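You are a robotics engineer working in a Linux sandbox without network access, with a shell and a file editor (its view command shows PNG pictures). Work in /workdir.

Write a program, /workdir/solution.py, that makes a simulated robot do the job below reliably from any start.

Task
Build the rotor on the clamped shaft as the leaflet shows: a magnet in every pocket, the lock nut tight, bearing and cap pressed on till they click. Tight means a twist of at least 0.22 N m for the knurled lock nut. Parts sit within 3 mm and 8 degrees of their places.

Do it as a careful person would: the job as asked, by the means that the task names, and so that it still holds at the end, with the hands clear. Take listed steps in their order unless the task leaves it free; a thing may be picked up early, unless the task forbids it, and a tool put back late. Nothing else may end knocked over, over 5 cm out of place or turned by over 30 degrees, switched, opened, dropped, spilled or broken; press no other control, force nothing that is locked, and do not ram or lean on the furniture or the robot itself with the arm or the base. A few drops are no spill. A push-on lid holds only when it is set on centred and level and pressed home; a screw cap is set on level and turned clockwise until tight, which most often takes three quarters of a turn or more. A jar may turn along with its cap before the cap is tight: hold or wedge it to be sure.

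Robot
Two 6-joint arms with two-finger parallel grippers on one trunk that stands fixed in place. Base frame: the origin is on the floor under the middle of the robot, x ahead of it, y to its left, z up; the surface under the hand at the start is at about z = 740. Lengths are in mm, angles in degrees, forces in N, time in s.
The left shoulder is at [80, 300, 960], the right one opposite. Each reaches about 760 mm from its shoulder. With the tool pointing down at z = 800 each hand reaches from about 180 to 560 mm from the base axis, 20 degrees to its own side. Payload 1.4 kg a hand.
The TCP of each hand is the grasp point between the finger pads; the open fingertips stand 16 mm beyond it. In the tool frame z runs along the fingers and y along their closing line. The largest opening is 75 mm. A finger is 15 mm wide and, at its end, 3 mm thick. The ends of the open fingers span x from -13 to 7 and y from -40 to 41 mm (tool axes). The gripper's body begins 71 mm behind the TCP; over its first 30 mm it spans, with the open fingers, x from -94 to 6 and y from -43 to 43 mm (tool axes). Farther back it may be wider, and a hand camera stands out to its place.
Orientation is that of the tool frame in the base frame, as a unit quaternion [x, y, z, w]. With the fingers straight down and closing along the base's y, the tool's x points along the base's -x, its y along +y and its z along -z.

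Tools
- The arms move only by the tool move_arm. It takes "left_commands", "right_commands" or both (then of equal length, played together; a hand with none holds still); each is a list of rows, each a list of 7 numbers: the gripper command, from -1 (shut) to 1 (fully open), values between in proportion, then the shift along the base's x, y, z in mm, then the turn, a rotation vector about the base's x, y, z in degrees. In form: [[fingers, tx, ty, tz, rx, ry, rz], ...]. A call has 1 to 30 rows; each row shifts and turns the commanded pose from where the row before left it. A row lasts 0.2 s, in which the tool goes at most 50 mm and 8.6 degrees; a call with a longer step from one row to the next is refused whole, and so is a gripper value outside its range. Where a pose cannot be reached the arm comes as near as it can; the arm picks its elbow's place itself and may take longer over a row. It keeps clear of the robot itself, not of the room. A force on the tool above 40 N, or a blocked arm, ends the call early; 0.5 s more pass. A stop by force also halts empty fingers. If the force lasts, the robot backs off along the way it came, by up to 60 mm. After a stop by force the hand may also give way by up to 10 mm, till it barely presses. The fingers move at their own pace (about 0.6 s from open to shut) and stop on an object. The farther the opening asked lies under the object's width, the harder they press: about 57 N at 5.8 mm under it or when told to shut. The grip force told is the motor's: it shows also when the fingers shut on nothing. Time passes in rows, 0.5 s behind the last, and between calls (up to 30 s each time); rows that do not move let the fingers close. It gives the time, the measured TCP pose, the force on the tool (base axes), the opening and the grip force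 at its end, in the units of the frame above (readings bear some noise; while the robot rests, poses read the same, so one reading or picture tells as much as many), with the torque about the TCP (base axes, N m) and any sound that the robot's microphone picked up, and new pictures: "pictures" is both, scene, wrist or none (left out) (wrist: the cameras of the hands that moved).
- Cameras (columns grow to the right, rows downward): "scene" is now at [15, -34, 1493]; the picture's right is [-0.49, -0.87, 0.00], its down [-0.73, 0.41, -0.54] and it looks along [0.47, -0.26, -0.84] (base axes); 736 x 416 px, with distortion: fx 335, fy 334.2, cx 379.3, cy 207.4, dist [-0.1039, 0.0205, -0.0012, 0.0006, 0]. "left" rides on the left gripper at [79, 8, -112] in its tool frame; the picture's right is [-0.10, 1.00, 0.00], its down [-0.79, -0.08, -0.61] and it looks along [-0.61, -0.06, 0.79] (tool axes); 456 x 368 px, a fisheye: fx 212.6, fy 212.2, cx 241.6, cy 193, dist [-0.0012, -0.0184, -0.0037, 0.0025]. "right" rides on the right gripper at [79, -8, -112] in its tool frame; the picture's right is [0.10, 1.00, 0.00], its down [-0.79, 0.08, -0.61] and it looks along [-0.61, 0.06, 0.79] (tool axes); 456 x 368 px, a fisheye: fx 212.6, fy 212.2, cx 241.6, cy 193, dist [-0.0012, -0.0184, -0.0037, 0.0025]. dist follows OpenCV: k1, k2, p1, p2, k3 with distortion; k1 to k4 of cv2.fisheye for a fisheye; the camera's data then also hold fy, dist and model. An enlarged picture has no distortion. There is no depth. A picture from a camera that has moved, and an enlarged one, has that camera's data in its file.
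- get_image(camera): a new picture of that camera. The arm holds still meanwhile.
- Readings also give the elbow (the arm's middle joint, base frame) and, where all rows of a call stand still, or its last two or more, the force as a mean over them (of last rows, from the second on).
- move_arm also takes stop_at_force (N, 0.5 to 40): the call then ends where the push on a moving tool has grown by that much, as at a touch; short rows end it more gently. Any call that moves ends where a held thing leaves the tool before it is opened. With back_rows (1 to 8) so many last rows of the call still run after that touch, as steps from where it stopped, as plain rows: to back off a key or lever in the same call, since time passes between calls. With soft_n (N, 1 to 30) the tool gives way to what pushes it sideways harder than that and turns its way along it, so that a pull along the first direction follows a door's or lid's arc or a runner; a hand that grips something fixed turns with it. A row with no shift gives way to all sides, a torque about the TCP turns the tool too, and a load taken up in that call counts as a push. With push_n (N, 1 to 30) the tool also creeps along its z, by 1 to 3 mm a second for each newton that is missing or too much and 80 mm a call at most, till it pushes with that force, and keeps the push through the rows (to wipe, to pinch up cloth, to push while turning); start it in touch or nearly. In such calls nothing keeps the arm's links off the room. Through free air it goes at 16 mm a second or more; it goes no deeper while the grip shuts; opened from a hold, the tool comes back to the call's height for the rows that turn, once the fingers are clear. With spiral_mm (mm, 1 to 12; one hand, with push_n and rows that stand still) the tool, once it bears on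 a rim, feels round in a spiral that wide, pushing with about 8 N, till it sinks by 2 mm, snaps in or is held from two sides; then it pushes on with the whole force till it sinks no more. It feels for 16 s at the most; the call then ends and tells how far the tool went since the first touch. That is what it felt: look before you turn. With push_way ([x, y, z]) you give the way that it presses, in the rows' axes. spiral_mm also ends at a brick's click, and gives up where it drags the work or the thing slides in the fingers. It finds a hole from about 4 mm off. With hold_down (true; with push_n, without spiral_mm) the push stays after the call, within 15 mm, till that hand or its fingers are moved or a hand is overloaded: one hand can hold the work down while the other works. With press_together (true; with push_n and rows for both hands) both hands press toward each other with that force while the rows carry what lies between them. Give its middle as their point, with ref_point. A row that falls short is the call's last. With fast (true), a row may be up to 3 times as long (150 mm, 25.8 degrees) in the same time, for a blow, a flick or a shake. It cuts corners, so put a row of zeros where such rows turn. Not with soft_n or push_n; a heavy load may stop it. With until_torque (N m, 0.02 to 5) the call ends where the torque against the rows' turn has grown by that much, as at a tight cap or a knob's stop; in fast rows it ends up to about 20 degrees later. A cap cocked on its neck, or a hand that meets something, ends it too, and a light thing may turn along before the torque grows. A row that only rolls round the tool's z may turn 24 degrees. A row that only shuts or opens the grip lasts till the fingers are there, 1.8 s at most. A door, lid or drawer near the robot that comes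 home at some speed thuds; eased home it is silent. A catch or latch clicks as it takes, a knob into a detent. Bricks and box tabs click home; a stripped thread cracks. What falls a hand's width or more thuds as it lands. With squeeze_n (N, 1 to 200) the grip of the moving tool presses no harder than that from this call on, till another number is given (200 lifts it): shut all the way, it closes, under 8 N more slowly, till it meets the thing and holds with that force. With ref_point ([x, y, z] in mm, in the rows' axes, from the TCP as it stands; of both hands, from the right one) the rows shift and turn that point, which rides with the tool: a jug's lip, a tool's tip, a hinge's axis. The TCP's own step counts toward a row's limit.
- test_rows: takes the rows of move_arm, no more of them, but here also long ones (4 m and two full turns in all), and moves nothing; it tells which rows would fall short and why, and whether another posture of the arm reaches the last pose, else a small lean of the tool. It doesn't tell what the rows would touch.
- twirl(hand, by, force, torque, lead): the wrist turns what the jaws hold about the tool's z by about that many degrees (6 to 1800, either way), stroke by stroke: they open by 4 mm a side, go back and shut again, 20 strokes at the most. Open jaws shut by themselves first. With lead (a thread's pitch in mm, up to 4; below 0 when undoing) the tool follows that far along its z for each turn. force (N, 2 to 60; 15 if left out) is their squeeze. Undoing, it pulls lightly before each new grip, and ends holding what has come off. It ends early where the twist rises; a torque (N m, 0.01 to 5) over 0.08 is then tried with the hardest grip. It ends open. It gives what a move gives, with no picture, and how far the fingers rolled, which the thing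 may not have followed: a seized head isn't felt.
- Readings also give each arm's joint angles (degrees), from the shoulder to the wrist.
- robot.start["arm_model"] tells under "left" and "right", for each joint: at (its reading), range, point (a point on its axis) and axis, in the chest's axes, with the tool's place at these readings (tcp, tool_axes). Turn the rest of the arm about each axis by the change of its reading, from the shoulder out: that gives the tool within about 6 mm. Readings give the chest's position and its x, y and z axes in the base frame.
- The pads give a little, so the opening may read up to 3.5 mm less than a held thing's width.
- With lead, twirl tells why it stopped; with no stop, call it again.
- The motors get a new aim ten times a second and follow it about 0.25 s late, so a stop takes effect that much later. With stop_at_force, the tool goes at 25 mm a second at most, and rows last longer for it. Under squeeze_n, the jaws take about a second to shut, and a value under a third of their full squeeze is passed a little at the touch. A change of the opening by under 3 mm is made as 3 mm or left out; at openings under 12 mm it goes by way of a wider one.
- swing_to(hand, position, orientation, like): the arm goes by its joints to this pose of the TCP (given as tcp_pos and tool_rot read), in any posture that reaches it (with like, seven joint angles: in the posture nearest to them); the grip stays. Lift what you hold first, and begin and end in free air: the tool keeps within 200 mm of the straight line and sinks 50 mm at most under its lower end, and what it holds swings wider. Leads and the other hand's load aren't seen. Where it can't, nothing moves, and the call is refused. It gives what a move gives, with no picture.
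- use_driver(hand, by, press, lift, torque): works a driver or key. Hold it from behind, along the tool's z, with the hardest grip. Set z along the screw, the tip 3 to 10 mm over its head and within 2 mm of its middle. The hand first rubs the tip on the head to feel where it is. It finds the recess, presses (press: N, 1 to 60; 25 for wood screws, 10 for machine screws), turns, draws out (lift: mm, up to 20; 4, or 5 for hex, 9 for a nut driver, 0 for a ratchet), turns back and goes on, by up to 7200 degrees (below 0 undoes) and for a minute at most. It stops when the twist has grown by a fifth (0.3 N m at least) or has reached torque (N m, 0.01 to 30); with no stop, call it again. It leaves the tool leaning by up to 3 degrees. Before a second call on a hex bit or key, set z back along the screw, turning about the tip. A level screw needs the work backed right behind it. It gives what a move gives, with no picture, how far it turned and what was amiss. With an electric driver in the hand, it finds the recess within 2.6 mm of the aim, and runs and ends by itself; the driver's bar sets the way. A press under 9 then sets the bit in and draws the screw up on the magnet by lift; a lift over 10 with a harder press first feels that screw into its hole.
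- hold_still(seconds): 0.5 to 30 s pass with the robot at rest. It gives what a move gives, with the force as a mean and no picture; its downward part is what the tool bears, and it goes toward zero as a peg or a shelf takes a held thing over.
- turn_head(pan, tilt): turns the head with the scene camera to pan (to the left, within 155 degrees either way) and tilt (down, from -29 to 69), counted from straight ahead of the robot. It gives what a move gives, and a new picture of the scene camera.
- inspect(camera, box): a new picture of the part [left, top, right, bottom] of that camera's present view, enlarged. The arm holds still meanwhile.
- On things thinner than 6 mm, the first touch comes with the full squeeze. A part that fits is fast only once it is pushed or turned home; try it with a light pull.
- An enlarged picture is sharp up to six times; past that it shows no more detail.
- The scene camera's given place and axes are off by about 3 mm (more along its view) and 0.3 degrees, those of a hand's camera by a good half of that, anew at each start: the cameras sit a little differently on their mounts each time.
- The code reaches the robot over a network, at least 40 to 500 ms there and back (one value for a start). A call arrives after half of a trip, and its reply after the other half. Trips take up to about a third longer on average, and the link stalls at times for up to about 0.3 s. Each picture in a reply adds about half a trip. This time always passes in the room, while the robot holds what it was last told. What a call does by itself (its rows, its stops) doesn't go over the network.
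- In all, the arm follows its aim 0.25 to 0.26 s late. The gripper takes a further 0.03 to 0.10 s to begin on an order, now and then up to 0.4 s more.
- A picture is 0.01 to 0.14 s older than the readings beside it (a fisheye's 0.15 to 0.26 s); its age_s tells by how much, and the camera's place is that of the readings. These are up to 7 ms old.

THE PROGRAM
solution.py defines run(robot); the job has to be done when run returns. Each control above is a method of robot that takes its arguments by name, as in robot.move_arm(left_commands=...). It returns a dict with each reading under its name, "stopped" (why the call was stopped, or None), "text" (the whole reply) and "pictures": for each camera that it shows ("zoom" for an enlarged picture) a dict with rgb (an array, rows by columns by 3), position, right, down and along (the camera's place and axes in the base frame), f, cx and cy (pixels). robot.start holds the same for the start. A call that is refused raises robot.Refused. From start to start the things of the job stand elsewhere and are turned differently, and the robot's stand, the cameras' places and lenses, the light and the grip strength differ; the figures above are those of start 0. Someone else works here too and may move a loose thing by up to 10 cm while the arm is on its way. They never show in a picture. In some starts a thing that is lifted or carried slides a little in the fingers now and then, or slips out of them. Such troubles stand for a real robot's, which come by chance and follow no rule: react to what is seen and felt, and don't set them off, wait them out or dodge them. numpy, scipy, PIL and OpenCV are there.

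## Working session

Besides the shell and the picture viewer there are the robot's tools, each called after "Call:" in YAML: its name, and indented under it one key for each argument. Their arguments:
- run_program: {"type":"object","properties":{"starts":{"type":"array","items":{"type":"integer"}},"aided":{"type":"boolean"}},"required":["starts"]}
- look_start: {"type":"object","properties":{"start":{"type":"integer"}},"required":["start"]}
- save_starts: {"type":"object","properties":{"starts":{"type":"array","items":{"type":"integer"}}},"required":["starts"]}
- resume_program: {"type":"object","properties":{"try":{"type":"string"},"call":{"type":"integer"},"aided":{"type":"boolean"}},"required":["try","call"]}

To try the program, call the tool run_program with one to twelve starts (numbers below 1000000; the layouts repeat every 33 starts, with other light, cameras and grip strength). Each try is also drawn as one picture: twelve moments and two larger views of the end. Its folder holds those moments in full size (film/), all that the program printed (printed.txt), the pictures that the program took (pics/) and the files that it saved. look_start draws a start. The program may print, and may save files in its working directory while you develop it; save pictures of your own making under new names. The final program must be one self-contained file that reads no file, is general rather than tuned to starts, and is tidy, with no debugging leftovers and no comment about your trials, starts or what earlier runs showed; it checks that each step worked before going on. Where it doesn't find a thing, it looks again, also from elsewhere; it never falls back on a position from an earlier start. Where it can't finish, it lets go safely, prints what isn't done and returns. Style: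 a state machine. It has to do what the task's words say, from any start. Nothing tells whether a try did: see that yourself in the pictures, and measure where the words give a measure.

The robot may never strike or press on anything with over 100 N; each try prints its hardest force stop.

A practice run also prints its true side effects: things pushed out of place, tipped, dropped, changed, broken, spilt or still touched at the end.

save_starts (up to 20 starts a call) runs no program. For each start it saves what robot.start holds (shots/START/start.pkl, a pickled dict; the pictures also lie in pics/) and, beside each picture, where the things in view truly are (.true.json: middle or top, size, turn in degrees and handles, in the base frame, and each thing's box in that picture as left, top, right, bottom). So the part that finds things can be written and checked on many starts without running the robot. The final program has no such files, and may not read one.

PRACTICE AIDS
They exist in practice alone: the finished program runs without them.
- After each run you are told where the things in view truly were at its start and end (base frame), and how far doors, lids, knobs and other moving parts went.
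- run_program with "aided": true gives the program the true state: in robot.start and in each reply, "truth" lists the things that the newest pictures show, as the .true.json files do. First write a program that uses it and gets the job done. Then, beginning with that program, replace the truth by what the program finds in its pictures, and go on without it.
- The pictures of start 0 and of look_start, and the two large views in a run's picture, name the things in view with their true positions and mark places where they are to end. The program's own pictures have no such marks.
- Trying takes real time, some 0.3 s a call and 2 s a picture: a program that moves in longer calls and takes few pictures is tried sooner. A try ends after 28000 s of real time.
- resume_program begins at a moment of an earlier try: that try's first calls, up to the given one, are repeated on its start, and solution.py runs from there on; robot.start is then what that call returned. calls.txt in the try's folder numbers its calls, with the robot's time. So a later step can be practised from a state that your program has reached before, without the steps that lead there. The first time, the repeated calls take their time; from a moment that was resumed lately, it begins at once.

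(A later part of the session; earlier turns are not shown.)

```bash
cd /workdir; wc -l src/*; cat build.sh
```

```text
  141 src/p1_geometry.py
  211 src/p2_vision.py
  186 src/p3_parts.py
   99 src/p4_head.py
  220 src/p5_arm.py
  287 src/p6_bench.py
  534 src/p7_job.py
 1678 total
#!/bin/sh
cd /workdir; cat src/p*.py > dev/core.py
```

```bash
cd /workdir; cat src/p1_geometry* src/p2_vision*
```

```text
import math
from functools import lru_cache

import cv2
import numpy as np
from scipy.optimize import least_squares, linear_sum_assignment
from scipy.spatial.transform import Rotation

# ------------------------------------------------------------------ geometry
# Lengths are in mm and angles in degrees. Poses are 4 x 4 matrices.

UP = np.array([0.0, 0.0, 1.0])


def unit(v):
    return np.asarray(v, float) / (np.linalg.norm(v) + 1e-12)


def wrap(angle):
    return (angle + 180.0) % 360.0 - 180.0


def heading(v):
    return float(np.degrees(np.arctan2(v[1], v[0])))


def shift(x=0.0, y=0.0, z=0.0):
    pose = np.eye(4)
    pose[:3, 3] = x, y, z
    return pose


def _about(i, j, angle):
    pose = np.eye(4)
    c, s = np.cos(np.radians(angle)), np.sin(np.radians(angle))
    pose[i, i], pose[i, j], pose[j, i], pose[j, j] = c, -s, s, c
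    return pose


def rot_x(angle):
    return _about(1, 2, angle)


def rot_y(angle):
    return _about(2, 0, angle)


def rot_z(angle):
    return _about(0, 1, angle)


def make_pose(rotation, position):
    pose = np.eye(4)
    pose[:3, :3], pose[:3, 3] = rotation, position
    return pose


def inv(pose):
    return make_pose(pose[:3, :3].T, -pose[:3, :3].T @ pose[:3, 3])


def pos(pose):
    return pose[:3, 3].copy()


def apply(pose, points):
    return np.asarray(points, float) @ pose[:3, :3].T + pose[:3, 3]


def yaw_of(pose):
    return heading(pose[:3, 0])


def tilt_of(pose):
    return float(np.degrees(np.arccos(np.clip(pose[2, 2], -1, 1))))


def upright(position, yaw=0.0):
    return shift(*position) @ rot_z(yaw)


def nudge(pose, step):
    """The pose shifted by step[:3] and turned about its origin by the rotation vector step[3:]."""
    turn = cv2.Rodrigues(np.radians(np.asarray(step[3:6], float)))[0]
    return make_pose(turn @ pose[:3, :3], pose[:3, 3] + step[:3])


def step_between(a, b):
    """The step that nudges pose a onto pose b."""
    turn = Rotation.from_matrix(b[:3, :3] @ a[:3, :3].T).as_rotvec(degrees=True)
    return np.r_[b[:3, 3] - a[:3, 3], turn]


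def raised(pose, height):
    return shift(z=height) @ pose


def tool_pose(position, facing, lean=0.0):
    """Fingers down and tipped by lean towards the heading facing; the hand camera trails behind."""
    return shift(*position) @ rot_z(facing) @ rot_y(180.0 - lean)


# ---------------------------------------------------------------- kinematics

UPPER_ARM, FOREARM, FOREARM_BEND, WRIST = 264.0, 252.25, -13.76, 74.0
FLANGE_TO_TCP = shift(44.0, 0.0, 166.2)
JOINT_LOW = np.array([-148.0, -88.0, 26.0, -86.0, 4.0, -116.0])
JOINT_HIGH = np.array([173.0, 118.0, 173.0, 85.5, 176.0, 116.0])


def shoulder(side):
    return np.array([60.0, 300.0 * side, 960.0])


def spare_angle(joints, straighter=0.0):
    """How many degrees the joints keep from their limits, and the elbow from being nearly straight."""
    return float(np.minimum(joints - JOINT_LOW + [0, 0, straighter, 0, 0, 0], JOINT_HIGH - joints).min())


def forward(side, q):
    """TCP pose for six joint angles; side is 1 for the left arm and -1 for the right."""
    return (shift(*shoulder(side)) @ rot_z(-side * q[0]) @ shift(20.0) @ rot_y(q[1]) @ shift(z=UPPER_ARM)
            @ rot_y(q[2] + FOREARM_BEND) @ shift(z=FOREARM) @ rot_y(q[3] - FOREARM_BEND) @ shift(z=WRIST)
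            @ rot_x(side * (90.0 - q[4])) @ rot_z(-side * q[5]) @ FLANGE_TO_TCP)


def inverse(side, pose):
    """Joint angles for a TCP pose; the arm is stretched out where it is too short."""
    x, y, z = (pose[:3, 3] - pose[:3, :3] @ FLANGE_TO_TCP[:3, 3] - shoulder(side)).tolist()
    pan = math.atan2(y, x)
    ahead = math.cos(pan) * pose[0, 2] + math.sin(pan) * pose[1, 2]
    aside = (math.cos(pan) * pose[1, :3] - math.sin(pan) * pose[0, :3]).tolist()
    pitch = math.atan2(ahead, pose[2, 2]) % math.tau
    swing, roll = math.asin(min(max(aside[2], -1.0), 1.0)), math.atan2(aside[0], aside[1])
    out, up = math.hypot(x, y) - 20.0 - WRIST * math.sin(pitch), z - WRIST * math.cos(pitch)
    bend = math.acos(min(max((out ** 2 + up ** 2 - UPPER_ARM ** 2 - FOREARM ** 2) / (2 * UPPER_ARM * FOREARM), -1), 1))
    lift = math.atan2(out, up) - math.atan2(FOREARM * math.sin(bend), UPPER_ARM + FOREARM * math.cos(bend))
    elbow = bend - math.radians(FOREARM_BEND)
    return np.degrees([-side * pan, lift, elbow, pitch - lift - elbow, math.pi / 2 + side * swing, -side * roll])


# -------------------------------------------------------------------- vision
# A model is an array of edge points, one a row: position, tangent, outward
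# direction, the colour channel that shows the edge, and the sign of that
# channel's change going outward (0 for either).

BRIGHT, GREEN, RED, YELLOW, ANY = range(5)
CHANNEL_MIX = np.float32([[0, 0, 0, 1], [-1.75, 2.5, -0.75, 0], [1.5, -1.5, 0, 0], [0.6, 0.6, -1.2, 0]]).T


def line(a, b, out, channel, sign, count=8, trim=0.1):
    a, b = np.array(a, float), np.array(b, float)
    points = a + np.linspace(trim, 1 - trim, count)[:, None] * (b - a)
    return np.c_[points, np.tile(np.r_[unit(b - a), out, channel, sign], (count, 1))]


def ring(radius, z, channel, sign, count=36, arc=(0.0, 360.0)):
    angle = np.radians(arc[0] + (np.arange(count) + 0.5) / count * (arc[1] - arc[0]))
    c, s, o = np.cos(angle), np.sin(angle), np.zeros(count)
    return np.c_[radius * c, radius * s, o + z, -s, c, o, c, s, o, o + channel, o + sign]


def rectangle(half_x, half_y, z, channel, sign, spacing=3.0):
    sides = []
    for k, (a, b) in enumerate([(half_x, half_y), (half_y, half_x)] * 2):
        edge = line([a, -b, z], [a, b, z], [1, 0, 0], channel, sign, max(2, round(2 * b / spacing)), min(0.3, 1 / b))
        sides.append(placed(rot_z(90 * k), edge))
    return np.vstack(sides)


def flanks(radius, low, high, eye, channel=ANY, sign=0, count=8):
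    """The two lines that bound an upright cylinder as seen from eye."""
    half = np.degrees(np.arccos(min(radius / (np.hypot(eye[0], eye[1]) + 1e-9), 1.0)))
    edge = line([radius, 0, low], [radius, 0, high], [1, 0, 0], channel, sign, count, 0.0)
    return np.vstack([placed(rot_z(heading(eye) + way * half), edge) for way in (1, -1)])


def placed(pose, edges):
    turn = pose[:3, :3].T
    return np.c_[edges[:, :3] @ turn + pose[:3, 3], edges[:, 3:6] @ turn, edges[:, 6:9] @ turn, edges[:, 9:]]


def camera_pose(picture):
    u, _, v = np.linalg.svd(np.array([picture["right"], picture["down"], picture["along"]], float).T)
    return make_pose(u @ v, picture["position"])


def lens_pixels(picture, points):
    """Where points, given in the camera's frame, show in a picture of any of the lens models."""
    points = np.atleast_2d(points)
    x, y = points[:, 0] / np.maximum(points[:, 2], 1e-3), points[:, 1] / np.maximum(points[:, 2], 1e-3)
    r = np.hypot(x, y) + 1e-12
    if picture.get("model") == "fisheye":
        angle = np.arctan(r)
        scale = angle * (1 + sum(k * angle ** (2 * i + 2) for i, k in enumerate(picture["dist"]))) / r
    elif "dist" in picture:
        scale = 1 + picture["dist"][0] * r ** 2 + picture["dist"][1] * r ** 4
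    else:
        scale = 1.0
    return np.c_[picture["f"] * x * scale + picture["cx"], picture["f"] * y * scale + picture["cy"]]


class Shot:
    """An undistorted picture, with the pose of its camera."""

    def __init__(self, picture, pose):
        self.rgb, self.f, self.cx, self.cy = picture["rgb"], picture["f"], picture["cx"], picture["cy"]
        self.pose = pose
        self.height, self.width = self.rgb.shape[:2]
        smooth = cv2.GaussianBlur(self.rgb.astype(np.float32), (0, 0), 0.7)
        self.levels = np.dstack([smooth + 12, smooth.mean(2) + 25])
        self.channels = np.log(self.levels) @ CHANNEL_MIX
        self._slopes = {}

    def eye(self, frame):
        """The camera's place in the given frame."""
        return apply(inv(frame), pos(self.pose))

    def pixels(self, points):
        local = (np.atleast_2d(points) - self.pose[:3, 3]) @ self.pose[:3, :3]
        return self.f * local[:, :2] / local[:, 2:] + [self.cx, self.cy]

    def ray(self, pixel):
        return unit(self.pose[:3, :3] @ [(pixel[0] - self.cx) / self.f, (pixel[1] - self.cy) / self.f, 1.0])

    def on_level(self, pixel, z):
        ray = self.ray(pixel)
        return pos(self.pose) + ray * (z - self.pose[2, 3]) / ray[2]

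    def scale(self, point):
        """Pixels a millimetre at that point."""
        return self.f / apply(inv(self.pose), point)[2]

    def inside(self, pixels, margin=2):
        return ((pixels > margin) & (pixels < [self.width - 1 - margin, self.height - 1 - margin])).all(1)

    def sample(self, points):
        at = self.pixels(points).astype(np.float32)[None]
        return cv2.remap(self.channels, at[..., 0], at[..., 1], cv2.INTER_LINEAR, borderMode=cv2.BORDER_REPLICATE)[0]

    def project(self, edges):
        """Pixels and outward normals of edge points."""
        at = self.pixels(edges[:, :3])
        along = self.pixels(edges[:, :3] + 0.05 * edges[:, 3:6]) - at
        out = self.pixels(edges[:, :3] + 0.05 * edges[:, 6:9]) - at
        normal = np.c_[along[:, 1], -along[:, 0]] / (np.linalg.norm(along, axis=1)[:, None] + 1e-12)
        return at, normal * np.where((normal * out).sum(1) < 0, -1, 1)[:, None]

    def slopes(self, blur):
        if blur not in self._slopes:
            soft = cv2.GaussianBlur(self.channels, (0, 0), blur)
            dx, dy = cv2.Sobel(soft, -1, 1, 0) * blur / 8, cv2.Sobel(soft, -1, 0, 1) * blur / 8
            size = np.hypot(dx, dy) + 0.05
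            self._slopes[blur] = (dx / size).transpose(2, 0, 1).copy(), (dy / size).transpose(2, 0, 1).copy()
        return self._slopes[blur]

    def votes(self, edges, reach, blur):
        """How well the edges match at each shift within reach (pixels): scores, x shifts, y shifts."""
        dx, dy = self.slopes(blur)
        stride = max(1, int(blur / 1.2))
        offsets = [np.arange(-int(r / stride), int(r / stride) + 1) * stride for r in np.broadcast_to(reach, 2)]
        score = np.zeros((len(offsets[1]), len(offsets[0])), np.float32)
        at, normals = self.project(edges)
        for (x, y), (nx, ny), (channel, sign) in zip(np.round(at).astype(int), normals.tolist(),
                                                     edges[:, 9:].astype(int).tolist()):
            i0, i1 = np.searchsorted(offsets[0], [-x, self.width - x])
            j0, j1 = np.searchsorted(offsets[1], [-y, self.height - y])
            if i1 > i0 and j1 > j0:
                part = (BRIGHT if channel == ANY else channel,
                        slice(y + offsets[1][j0], y + offsets[1][j1 - 1] + 1, stride),
                        slice(x + offsets[0][i0], x + offsets[0][i1 - 1] + 1, stride))
                match = dx[part] * nx + dy[part] * ny
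                score[j0:j1, i0:i1] += match * sign if sign else np.abs(match) - 0.2
        return score / len(edges), offsets[0], offsets[1]

    def probe(self, edges, reach, floor=0.02):
        """The picture's edge nearest to each model point along its normal: pixels, normals, weights."""
        at, normal = self.project(edges)
        offsets = np.arange(-reach - 1, reach + 1.01, 0.5)
        across = np.c_[-normal[:, 1], normal[:, 0]]
        profile = 0
        for aside in (-1.2, 0.0, 1.2):
            xy = (at[:, None] + offsets[None, :, None] * normal[:, None] + aside * across[:, None]).astype(np.float32)
            profile = profile + cv2.remap(self.levels, xy[..., 0], xy[..., 1], cv2.INTER_LINEAR,
                                          borderMode=cv2.BORDER_REPLICATE) / 3
        slopes = (profile[:, 4:] - profile[:, :-4]) / (2 * profile.mean(1, keepdims=True)) @ CHANNEL_MIX
        offsets = offsets[2:-2]
        rows, channel, sign = np.arange(len(at)), edges[:, 9].astype(int), edges[:, 10:]
        slope = slopes[rows, :, np.minimum(channel, YELLOW)]
        slope = np.where(sign == 0, np.abs(slope), slope * sign)
        slope = np.where((channel == ANY)[:, None], np.linalg.norm(slopes[..., :2], axis=2), slope)
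        middle = slope[:, 1:-1]
        peaks = (middle >= slope[:, :-2]) & (middle > slope[:, 2:]) & (middle > floor)
        merit = peaks * middle * np.exp(-0.5 * (offsets[1:-1] / (0.7 * reach)) ** 2)
        best = merit.argmax(1) + 1
        a, b, c = slope[rows, best - 1], slope[rows, best], slope[rows, best + 1]
        offset = offsets[best] + 0.5 * np.clip(0.5 * (a - c) / np.minimum(a - 2 * b + c, -1e-9), -1, 1)
        weight = peaks.any(1) * self.inside(at) * np.minimum(b / (3 * floor), 1)
        return at + offset[:, None] * normal, normal, weight


class Match:
    """A fitted pose, the share of the model's points that lie on edges, and the spread of the six unknowns."""

    def __init__(self, pose, share, spread, hits=None):
        self.pose, self.share, self.spread, self.hits = pose, share, spread, hits


def fit(shot, edges, pose, sigma, reaches=(6, 4, 3, 2, 2), prior=None, slack=0.15):
    """Fits a model's pose to a shot.

    sigma is how far the pose may be from prior, along and about its own axes; slack is how rough the edges are.
    """
    near = max(1.3, slack * shot.scale(pos(pose)))
    prior = pose if prior is None else prior
    stiffness = np.diag(1 / np.asarray(sigma, float) ** 2)
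    state = step_between(np.eye(4), inv(prior) @ pose)

    def pose_at(x):
        return prior @ nudge(np.eye(4), x)

    for reach in reaches:
        found, normal, trust = shot.probe(placed(pose_at(state), edges), max(reach, math.ceil(near)))

        def misses(x):
            return ((shot.pixels(apply(pose_at(x), edges[:, :3])) - found) * normal).sum(1)

        miss = misses(state)
        jacobian = np.stack([(misses(state + 1e-3 * e) - miss) / 1e-3 for e in np.eye(6)], 1)
        change = np.zeros(6)
        for _ in range(6):
            weight = trust / (1 + ((miss + jacobian @ change) / max(0.55 * near, 0.3 * reach)) ** 2) ** 2
            normal_matrix = (jacobian * weight[:, None]).T @ jacobian + stiffness
            change = -np.linalg.solve(normal_matrix, jacobian.T @ (weight * miss) + stiffness @ state)
        state = state + change
        hits = (trust > 0) & (np.abs(miss + jacobian @ change) < near)
    return Match(pose_at(state), hits.mean(), np.sqrt(np.diag(np.linalg.inv(normal_matrix))), hits)


def search(shot, edges, pose, reach, blur=2.0, count=1, apart=20):
    """Slides the model over the shot, level with pose. Gives the best places as (score, pose)."""
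    score, xs, ys = shot.votes(placed(pose, edges), reach, blur)
    middle = apply(pose, edges[:, :3].mean(0))
    found = []
    for _ in range(count):
        j, i = np.unravel_index(score.argmax(), score.shape)
        moved = shot.on_level(shot.pixels(middle)[0] + [xs[i], ys[j]], middle[2])
        found.append((float(score[j, i]), shift(*(moved - middle)) @ pose))
        score[np.hypot(xs[None] - xs[i], ys[:, None] - ys[j]) < apart] = -1.0
    return found
```

```bash
cd /workdir; cat src/p3_parts* src/p4_head*
```

```text
# --------------------------------------------------------------------- parts
# A part's frame has its origin in the middle of its underside and z up.

TABLE = 740.0
POCKET_RADIUS = 22.3
TRAY_SLOTS = np.array([[x, y, 0.0] for x in (-55, 0, 55) for y in (-69, -23, 23, 69)])


def outline(radius, low, high, eye, channel, sign, count=14):
    """The silhouette of an upright cylinder."""
    near = heading(eye)
    return np.vstack([ring(radius, high, channel, sign, count, (near + 95, near + 265)),
                      ring(radius, low, channel, sign, count, (near - 80, near + 80)),
                      flanks(radius, low + 1, high - 1, eye, channel, sign, max(1, int((high - low) / 4)))])


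def box_outline(half, eye, channel, spacing, grazing=0.0):
    """The silhouette of a box that stands on its underside. Faces seen at a grazing angle are left out of it."""
    half = np.array(half, float)
    eye = eye - half * UP
    seen = np.sign(eye) * (np.abs(eye) - half > grazing * np.linalg.norm(eye))
    edges = []
    for k, (i, j) in enumerate([(1, 2), (0, 2), (0, 1)]):
        for a, b in [(1, 1), (1, -1), (-1, 1), (-1, -1)]:
            if (seen[i] == a) != (seen[j] == b):
                out = a * np.eye(3)[i] + b * np.eye(3)[j]
                middle, reach = (out + UP) * half, half * np.eye(3)[k]
                edges.append(line(middle - reach, middle + reach, unit(out), channel, 1,
                                  max(6, int(2 * half[k] / spacing)), 0.5 / half[k]))
    return np.vstack(edges)


def collar_edges(eye):
    return outline(23.8, 10, 22, eye, BRIGHT, 1, 10)


def plate_outline(eye):
    return np.vstack([rectangle(49.5, 59.5, 9, GREEN, 1, 8.0), collar_edges(eye)])


def plate_edges(eye):
    sockets = [placed(shift(41 * a, 51 * b), ring(2.1, 13, BRIGHT, 1, 12)) for a in (1, -1) for b in (1, -1)]
    return np.vstack(sockets + [rectangle(48.6, 58.6, 10, BRIGHT, 0, 8.0),
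                                placed(shift(39), rectangle(4.5, 31.2, 10, BRIGHT, 0, 6.0))])


def pocket_edges(index):
    return placed(rot_z(60 * index) @ shift(POCKET_RADIUS), rectangle(2.8, 9.35, 26, BRIGHT, 1))


def core_edges(eye):
    return np.vstack([pocket_edges(k) for k in range(6)])


def disc_edges(eye):
    return np.vstack([outline(28.5, 0.4, 4.6, eye, YELLOW, -1), ring(9.7, 5, ANY, 0, 16)])


def nut_edges(eye):
    edges = outline(15.6, 0, 12, eye, BRIGHT, 1)
    edges[edges[:, 2] == 12, 9:] = ANY, 0
    return np.vstack([edges, ring(6.55, 12, BRIGHT, 1, 16)])


def bearing_edges(eye):
    return np.vstack([ring(12.4, 8.5, RED, -1, 24), ring(7.35, 8.5, RED, 1, 16),
                      outline(15, 0.5, 8.5, eye, ANY, 0, 6)])


def cap_edges(eye):
    return np.vstack([outline(7.95, 0, 14.3, eye, GREEN, -1), ring(4, 15, GREEN, 1, 12)])


def magnet_edges(eye, held=False):
    """What the fingers, or else the tray's walls, leave in sight of a glossy magnet with chamfered ends."""
    edges = box_outline([2.5, 9, 13], eye, BRIGHT, 2.0, 0.15)
    out, sight = np.sign(edges[:, 6:9]), eye - edges[:, :3]
    steep = np.abs(sight[:, 2:]) > np.abs((sight * out)[:, :2].sum(1, keepdims=True))
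    edges[:, :3] -= 0.7 * np.abs(out[:, 2:]) * out * np.where(steep, UP, 1 - UP)
    across = np.abs(edges[:, 3:5] @ unit(eye[:2])) + np.abs(edges[:, 5]) < 0.5
    if held:
        edges[across, 9:] = ANY, 0
        return edges[across | (edges[:, 2] < 13)]
    if abs(eye[0]) > 0.15 * np.linalg.norm(eye):
        return edges[edges[:, 2] >= 8]
    way = np.sign(eye[1])
    edges[across & (edges[:, 2] > 13), 10] = 0
    return np.vstack([edges[across | (edges[:, 2] >= 8)],
                      line([-2, 9 * way, 25.3], [2, 9 * way, 25.3], [0, way, 0], BRIGHT, -1)])


def tray_edges(eye):
    return box_outline([67, 93.5, 7], eye, GREEN, 12.0)


class Kind:
    """A kind of part: its look and size, the height at which it usually rests, and how it is gripped.

    yaws are the turns that look different; a part may be put down turned by any multiple of symmetry.
    grip is the height of the fingertips over its underside.
    """

    def __init__(self, name, edges, radius, height, rest=0, yaws=(0,), grip=0, opening=75, symmetry=10):
        self.name, self.edges, self.radius, self.height, self.rest = name, edges, radius, height, rest
        self.yaws, self.grip, self.opening, self.symmetry = yaws, grip, opening, symmetry

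    def width(self, grip):
        """The part's width between the jaws; grip is the tool's pose in the part's frame."""
        return 5 if self is MAGNET and abs(grip[0, 1]) > 0.7 else round(2 * self.radius)


COLLAR = Kind("collar", collar_edges, 24, 22)
PLATE = Kind("plate", plate_outline, 75, 10, yaws=range(0, 180, 5))
TRAY = Kind("tray", tray_edges, 67, 14, yaws=range(0, 180, 4))
DISC = Kind("disc", disc_edges, 28.5, 5, rest=17, grip=-3, opening=68)
CORE = Kind("core", core_edges, 29, 26, yaws=range(0, 60, 6), grip=10, opening=68, symmetry=360)
MAGNET = Kind("magnet", magnet_edges, 9, 26, rest=6, yaws=range(0, 180, 12), grip=14.5, opening=30, symmetry=180)
NUT = Kind("nut", nut_edges, 15.7, 12, grip=2.5, opening=44)
BEARING = Kind("bearing", bearing_edges, 15, 9, grip=1.5, opening=42)
CAP = Kind("cap", cap_edges, 8, 15, grip=4, opening=28)


def candidates(shot, kind, poses, reach, blur, count=1):
    """The best places for a part within reach (mm) of any of the poses, as (score, pose)."""
    scale = shot.scale(pos(poses[0]))
    found = []
    for pose in poses:
        found += search(shot, kind.edges(shot.eye(pose)), pose, np.multiply(reach, scale), blur, count,
                        kind.radius * scale)
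    return strongest(found, 1.6 * kind.radius)[:count]


def strongest(found, apart):
    kept = []
    for score, pose in sorted(found, key=lambda item: -item[0]):
        if all(np.linalg.norm(pos(pose) - pos(other)) > apart for _, other in kept):
            kept.append((score, pose))
    return kept


def find_plate(shot, guess, reach, yaws, sigma):
    """Fits the shaft's plate: first its outline, then its bolts and label."""
    best = None
    for _, pose in candidates(shot, PLATE, [guess @ rot_z(yaw) for yaw in yaws], reach, 3.0):
        rough = fit(shot, plate_outline(shot.eye(pose)), pose, sigma, (14, 10, 7, 5, 3)).pose
        for start in [rough @ shift(z=z) @ rot_z(turn) for turn in (0, 180) for z in (0, -2, 2)]:
            match = fit(shot, plate_edges(None), start, sigma, (5, 4, 3, 2, 2))
            if best is None or match.share > best.share:
                best = match
    return best


def refit(shot, kind, pose, sigma, prior=None, edges=None):
    """Fits a part that is known to a few pixels. A round part keeps its yaw."""
    sigma = [*sigma[:5], sigma[5] if len(kind.yaws) > 1 else 1e-3]
    edges = kind.edges(shot.eye(pose)) if edges is None else edges
    return fit(shot, edges, pose, sigma, (10, 7, 5, 3, 2, 2), prior, 0.55 if kind is NUT else 0.2)


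def turned_to_mark(shot, core):
    """The core's pose, turned by sixths so that its x points along the red mark."""
    turns = [core @ rot_z(60 * k) for k in range(6)]
    return max(turns, key=lambda pose: shot.sample(apply(pose, [[x, 0, 26] for x in (11, 13, 15)]))[:, RED].sum())


def darkness(shot, magnet):
    """How much darker the upper part of a standing magnet shows than what lies around it."""
    inner = shot.sample(apply(magnet, [[0, y, z] for y in (-5, 0, 5) for z in (18, 21, 24)]))[:, BRIGHT]
    return np.median(shot.sample(apply(magnet, ring(20, 8, ANY, 0)[:, :3]))[:, BRIGHT]) - np.percentile(inner, 80)


def find_part(shot, kind, guess, reach, rise=3.0):
    """Finds a part that rests within reach of guess, level or tilted over the board's edge."""
    turns = (-8, 0, 8) if kind is MAGNET else kind.yaws
    level = upright(pos(guess), yaw_of(guess))
    _, pose = candidates(shot, kind, [level @ rot_z(turn) for turn in turns], reach, 2.5)[0]
    match = refit(shot, kind, pose, [5, 5, rise, 0.5, 0.5, 5])
    if kind not in (DISC, MAGNET):
        tilted = refit(shot, kind, match.pose, [5, 5, rise, 5, 5, 5])
        if tilt_of(tilted.pose) > 3.5 and tilted.share >= match.share:
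            match = tilted
    if kind is CORE:
        match.pose = turned_to_mark(shot, match.pose)
    return match


# --------------------------------------------------------------- head camera


class Head:
    """The scene camera. Its enlarged pictures are redrawn as if it looked straight down."""

    def __init__(self, robot):
        self.robot = robot
        self.picture = self.view = self.covered = self.beyond = None

    def aim(self, pan=0.0, tilt=60.0):
        self.picture = self.robot.turn_head(pan=pan, tilt=tilt)["pictures"]["scene"]

    def zoom(self, points):
        """An enlarged shot that takes in the given points."""
        height, width = self.picture["rgb"].shape[:2]
        at = lens_pixels(self.picture, apply(inv(camera_pose(self.picture)), points))
        low = np.clip(at.min(0), 0, [width - 12, height - 12])
        high = np.clip(at.max(0), low + 12, [width, height])
        picture = self.robot.inspect(camera="scene", box=[*map(float, low), *map(float, high)])["pictures"]["zoom"]
        return Shot(picture, camera_pose(picture))

    def close_up(self, point, radius):
        corners = [[x, y, z] for x in (-radius, radius) for y in (-radius, radius) for z in (-5, 5)]
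        return self.zoom(np.asarray(point) + corners)

    def overview(self, xs=(130, 830), ys=(-780, 720), tiles=(3, 3)):
        """The bench from above, one pixel a millimetre."""
        eye = pos(camera_pose(self.picture))
        pose = make_pose([[0, -1, 0], [-1, 0, 0], [0, 0, -1]], eye)
        y, x = np.meshgrid(np.arange(ys[1], ys[0], -1.0), np.arange(xs[1], xs[0], -1.0))
        ground = np.stack([x, y, np.full_like(x, TABLE + 10)], -1)
        rgb = np.zeros((*x.shape, 3), np.uint8)
        for rows in np.array_split(np.arange(x.shape[0]), tiles[0]):
            for columns in np.array_split(np.arange(x.shape[1]), tiles[1]):
                tile = np.s_[rows[0]:rows[-1] + 1, columns[0]:columns[-1] + 1]
                points = ground[tile].reshape(-1, 3)
                shot = self.zoom(points[::97])
                at = shot.pixels(points).reshape(len(rows), len(columns), 2).astype(np.float32)
                rgb[tile] = cv2.remap(shot.rgb, at[..., 0], at[..., 1], cv2.INTER_LINEAR,
                                      borderMode=cv2.BORDER_REPLICATE)
        return Shot({"rgb": rgb, "f": eye[2] - TABLE - 10, "cx": ys[1] - eye[1], "cy": xs[1] - eye[0]}, pose)

    def survey(self):
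        """Takes a new overview, and marks what lies beyond the bench's free top: floor, trunk and leaflet."""
        self.view = self.overview()
        green = np.clip(100 * cv2.medianBlur(self.view.channels[..., GREEN], 5) + 50, 0, 255).astype(np.uint8)
        other = cv2.threshold(green, 0, 1, cv2.THRESH_BINARY_INV | cv2.THRESH_OTSU)[1]
        self.covered = cv2.morphologyEx(other, cv2.MORPH_OPEN, disk(3)) > 0
        other = cv2.morphologyEx(other, cv2.MORPH_CLOSE, disk(8))
        labels = cv2.connectedComponents(cv2.morphologyEx(other, cv2.MORPH_OPEN, disk(36)))[1]
        rim = np.r_[labels[0], labels[:, 0], labels[:, -1]]
        self.beyond = np.isin(labels, rim[rim > 0])

    def is_beyond(self, point):
        x, y = self.view.pixels(point)[0].astype(int)
        return not self.view.inside(np.array([[x, y]]))[0] or bool(self.beyond[y, x])

    def scan(self, kind, count):
        """The likeliest places of a kind of part in the overview, as (score, pose)."""
        found = []
        for x in np.arange(220, 830, 175):
            for y in np.arange(-690, 700, 175):
                poses = [upright([x, y, TABLE + kind.rest], yaw) for yaw in kind.yaws]
                found += candidates(self.view, kind, poses, 90, 1.5, min(count, 8))
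        found = [(score - 0.3 * self.is_beyond(pos(pose)), pose) for score, pose in found]
        return strongest(found, 1.6 * kind.radius)[:count]

    def find_tray(self):
        _, pose = self.scan(TRAY, 1)[0]
        return fit(self.view, tray_edges(self.view.eye(pose)), pose, [5, 5, 0.1, 0.1, 0.1, 5]).pose

    def find_magnets(self, tray):
        """The magnets that stand in the tray's channels."""
        magnets = []
        for half in (TRAY_SLOTS[TRAY_SLOTS[:, 1] < 0], TRAY_SLOTS[TRAY_SLOTS[:, 1] > 0]):
            shot = self.zoom(apply(tray, np.vstack([half + [x, y, 20] for x in (-25, 25) for y in (-30, 30)])))
            for slot in half:
                guess = tray @ shift(*slot) @ shift(z=MAGNET.rest)
                _, pose = candidates(shot, MAGNET, [guess], 8, 1.5)[0]
                match = refit(shot, MAGNET, pose, [3, 3, 0.3, 0.3, 0.3, 1])
                note("slot", match.share, darkness(shot, match.pose), pos(inv(guess) @ match.pose).round(1))
                if darkness(shot, match.pose) > 0.2 and match.share > 0.25:
                    magnets.append(match.pose)
        return magnets

    def find_plate(self):
        best = None
        for _, collar in self.scan(COLLAR, 3):
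            match = find_plate(self.close_up(pos(collar), 95), collar, 8, PLATE.yaws, [5, 5, 0.3, 0.1, 0.1, 5])
            if best is None or match.share > best.share:
                best = match
        return best


def disk(radius):
    return cv2.getStructuringElement(cv2.MORPH_ELLIPSE, (2 * radius + 1, 2 * radius + 1))
```

```bash
cd /workdir; cat src/p5_arm*
```

```text
# ---------------------------------------------------------------------- arms

TRAVEL_HEIGHT = 935.0
STIFFNESS = np.array([1500.0, 1500.0, 1500.0, 175.0, 175.0, 175.0])  # N mm a degree
ERROR_SIZES = np.r_[[3.0] * 6, [7.0] * 3, [1.7] * 3, [0.2] * 3]


class Setback(Exception):
    """A step went wrong; the hand is to be cleared and the bench looked over again."""


class Arm:
    """An arm with its hand camera.

    The joint readings are off by nearly constant angles. These, the shoulder's place as the head sees it and the
    camera's seat are estimated from views of the plate. Poses given to and by this class are corrected ones.
    """

    def __init__(self, robot, side):
        self.robot, self.side, self.name = robot, side, "left" if side > 0 else "right"
        self.lens = robot.start["pictures"][self.name]
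        self.errors = np.zeros(15)
        self.sightings = []
        self.sag = np.zeros(6)
        self.note(robot.start)
        self.command = self.reading
        self.mount = inv(self.reading) @ camera_pose(self.lens)
        self.jaws = self.width

    def note(self, reply):
        self.reply = reply
        turn = Rotation.from_quat(reply[self.name + "_tool_rot"]).as_matrix()
        self.reading = make_pose(turn, reply[self.name + "_tcp_pos"])
        self.width = reply[self.name + "_grip_width"]
        self.force = np.array(reply[self.name + "_contact_force"])
        return reply

    def corrected(self, reading, errors=None):
        errors = self.errors if errors is None else errors
        return shift(*errors[6:9]) @ forward(self.side, inverse(self.side, reading) + errors[:6])

    def pose(self):
        return self.corrected(self.reading)

    def seat(self, errors=None):
        """The camera's pose in the tool frame."""
        return self.mount @ nudge(np.eye(4), (self.errors if errors is None else errors)[9:])

    def joints_for(self, pose):
        return inverse(self.side, make_pose(pose[:3, :3], pose[:3, 3] - self.errors[6:9])) - self.errors[:6]

    def margin(self, pose):
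        return spare_angle(self.joints_for(pose))

    def add_sighting(self, shot, seen, known):
        """Refines the errors by a shot in which a thing with the known pose appeared at the seen pose."""
        self.sightings.append((shot.reading, inv(shot.pose) @ seen, known))

        def misses(errors):
            steps = [step_between(pose, self.corrected(reading, errors) @ self.seat(errors) @ relative)
                     for reading, relative, pose in self.sightings]
            return np.r_[(np.array(steps) / [0.8, 0.8, 1.0, 0.4, 0.4, 0.3]).ravel(), errors / ERROR_SIZES]

        self.errors = least_squares(misses, self.errors, loss="soft_l1", f_scale=2.0, x_scale=ERROR_SIZES).x

    def look(self, points):
        """An enlarged shot of the hand camera that takes in the given points."""
        height, width = self.lens["rgb"].shape[:2]
        at = lens_pixels(self.lens, apply(inv(self.pose() @ self.seat()), points))
        half = np.clip(np.ptp(at, axis=0).max() / 2, 30, 150)
        x, y = np.clip((at.min(0) + at.max(0)) / 2, half, [width - half, height - half])
        box = [float(x - half), float(y - half), float(x + half), float(y + half)]
        picture = self.robot.inspect(camera=self.name, box=box)["pictures"]["zoom"]
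        reading = camera_pose(picture) @ inv(self.mount)
        shot = Shot(picture, self.corrected(reading) @ self.seat())
        shot.reading, shot.tool = reading, self.corrected(reading)
        return shot

    def look_at(self, point, radius):
        return self.look(np.asarray(point) + radius * np.vstack([np.eye(3), -np.eye(3)]))

    def row(self, step=(0.0,) * 6):
        return [float(np.clip(self.jaws / 37.5 - 1, -1, 1)), *map(float, step)]

    def send(self, rows, **options):
        return self.note(self.robot.move_arm(**{self.name + "_commands": rows}, **options))

    def drive(self, commands, speed=150.0, rest=0, **options):
        """Runs through uncorrected poses at speed (mm a second)."""
        rows, last = [], self.command
        for command in commands:
            step = step_between(last, command)
            count = int(np.ceil(max(np.linalg.norm(step[:3]) / min(0.2 * speed, 48),
                                    np.linalg.norm(step[3:]) / min(0.1 * speed, 8), 1e-6)))
            rows += [self.row(step / count)] * count
            last = command
        rows += [self.row()] * rest
        self.command = last
        for first in range(0, len(rows), 30):
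            reply = self.send(rows[first:first + 30], **options)
            if reply["stopped"]:
                self.command = self.reading
                if not options:
                    raise Setback("the %s arm was stopped: %s" % (self.name, reply["stopped"]))
                break
            if any("out of reach" in key for key in reply):
                self.command = forward(self.side, inverse(self.side, self.reading) + self.sag)
                raise Setback("the %s arm fell short" % self.name)
        return reply

    def move(self, *poses, lead=0.0, **options):
        """Runs through poses; the joints are aimed lead degrees beyond them."""
        commands = []
        for pose in poses:
            aim = self.joints_for(pose) + self.sag + lead
            command = self.tipped(forward(self.side, aim), range(-12, 13),
                                  lambda other: spare_angle(inverse(self.side, other), 6) > 0)
            commands.append(forward(self.side, np.clip(aim, JOINT_LOW, JOINT_HIGH)) if command is None else command)
        return self.drive(commands, **options)

    def press(self, pose, point, force, **options):
        """Makes the soft joints push with a force at a point of the tool frame, where the tool is held at pose."""
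        joints = self.joints_for(pose)
        ends = [apply(forward(self.side, joints + change), point) for change in np.vstack([np.eye(6), -np.eye(6)])]
        torques = np.degrees((np.array(ends[:6]) - ends[6:]) / 2 @ force)
        return self.move(pose, lead=torques / STIFFNESS, speed=25.0, **options)

    def steer(self, pose, speed=40.0, gain=0.8):
        """Moves through free air, and learns how far the soft joints trail."""
        self.move(pose, speed=speed, rest=1)
        self.sag = np.clip(self.sag + gain * (self.joints_for(pose) - inverse(self.side, self.reading)), -4, 4)

    def descend(self, pose, heights):
        """Comes down over a pose in stages, each of which corrects the next."""
        for height in heights:
            self.steer(raised(pose, height), speed=max(30.0, 3.0 * height))

    def lift(self, height, speed=40.0):
        """Goes straight up, allowing for the friction of the joints that turn back."""
        pose = self.pose()
        goal = self.within_reach(raised(pose, height))
        goal = raised(pose, height) if goal is None else goal
        self.sag = self.sag + 0.7 * np.tanh((self.joints_for(goal) - self.joints_for(pose)) / (0.015 * height))
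        self.move(goal, speed=speed)

    def relax(self):
        """Takes the strain out of the joints."""
        self.sag[:] = 0
        self.move(self.pose())

    def route(self, start, end):
        """Poses on the way by the joints, kept from dipping under the straight line."""
        first, last = self.joints_for(start), self.joints_for(end)
        poses = []
        for part in np.linspace(0, 1, 2 + int(np.abs(last - first).max() / 7))[1:]:
            pose = self.corrected(forward(self.side, first + part * (last - first)))
            lifted = raised(pose, max(0.0, start[2, 3] + part * (end[2, 3] - start[2, 3]) - pose[2, 3]))
            poses.append(lifted if self.margin(lifted) > 0 else pose)
        return poses

    def travel(self, pose):
        return self.move(*self.route(self.pose(), pose), speed=200.0)

    def tipped(self, pose, tips, will_do):
        """The pose, tipped towards or away from the shoulder as little as it takes; or None."""
        axis = unit(np.cross(pos(pose) - shoulder(self.side), UP))
        poses = (nudge(pose, np.r_[0, 0, 0, tip * axis]) for tip in sorted(tips, key=abs))
        return next(filter(will_do, poses), None)

    def within_reach(self, pose):
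        return self.tipped(pose, range(-32, 49, 4), lambda other: self.margin(other) > 1)

    def column(self, pose, step=25.0):
        """Poses from just over this one up to the height of travel."""
        rise = max(TRAVEL_HEIGHT - pose[2, 3], 10.0)
        count = int(np.ceil(rise / step))
        return [self.within_reach(raised(pose, rise * (k + 1) / count)) for k in range(count)]

    def radial(self, point):
        return heading(np.asarray(point) - shoulder(self.side))

    def calibrate(self, plate):
        """Looks at the plate in several postures. Tells whether the views agree."""
        middle, good = apply(plate, [0, 0, 10]), 0
        for turn, lean in [(0, 5), (-60, 15), (-35, 0), (0, 28), (35, 0), (70, 15)]:
            views = [shift(*rot_z(self.radial(middle))[:3, 0] * -back)
                     @ tool_pose(middle + 185 * UP, self.radial(middle) + turn, lean) @ shift(50.0)
                     for back in range(0, 200, 15)]
            view = next((view for view in views if self.margin(view) > 4), None)
            if view is None:
                continue
            self.travel(view)
            first = not self.sightings
            shot = self.look_at(middle, 125 if first else 90)
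            match = find_plate(shot, plate, 70 if first else 35, (-8, -4, 0, 4, 8), [15, 15, 15, 5, 5, 5])
            if match.share > 0.65:
                self.add_sighting(shot, match.pose, plate)
                good += 1
        return good >= 4

    def swing(self, pose):
        joints = self.joints_for(pose)
        self.command = forward(self.side, joints)
        return self.note(self.robot.swing_to(
            hand=self.name, position=pos(self.command).tolist(), like=np.insert(joints, 2, 0.0).tolist(),
            orientation=Rotation.from_matrix(self.command[:3, :3]).as_quat().tolist()))

    def set_jaws(self, width, **options):
        self.jaws = width
        return self.send([self.row()], **options)

    def holds(self, width):
        """Whether the jaws stand as they do when shut on a thing this wide."""
        return abs(self.width + 1 - width) < min(3.0, 0.4 * width)

    def parking(self):
        """A pose beside the robot, out of the head's view."""
        return tool_pose([130, 560 * self.side, 960], 75 * self.side)
```

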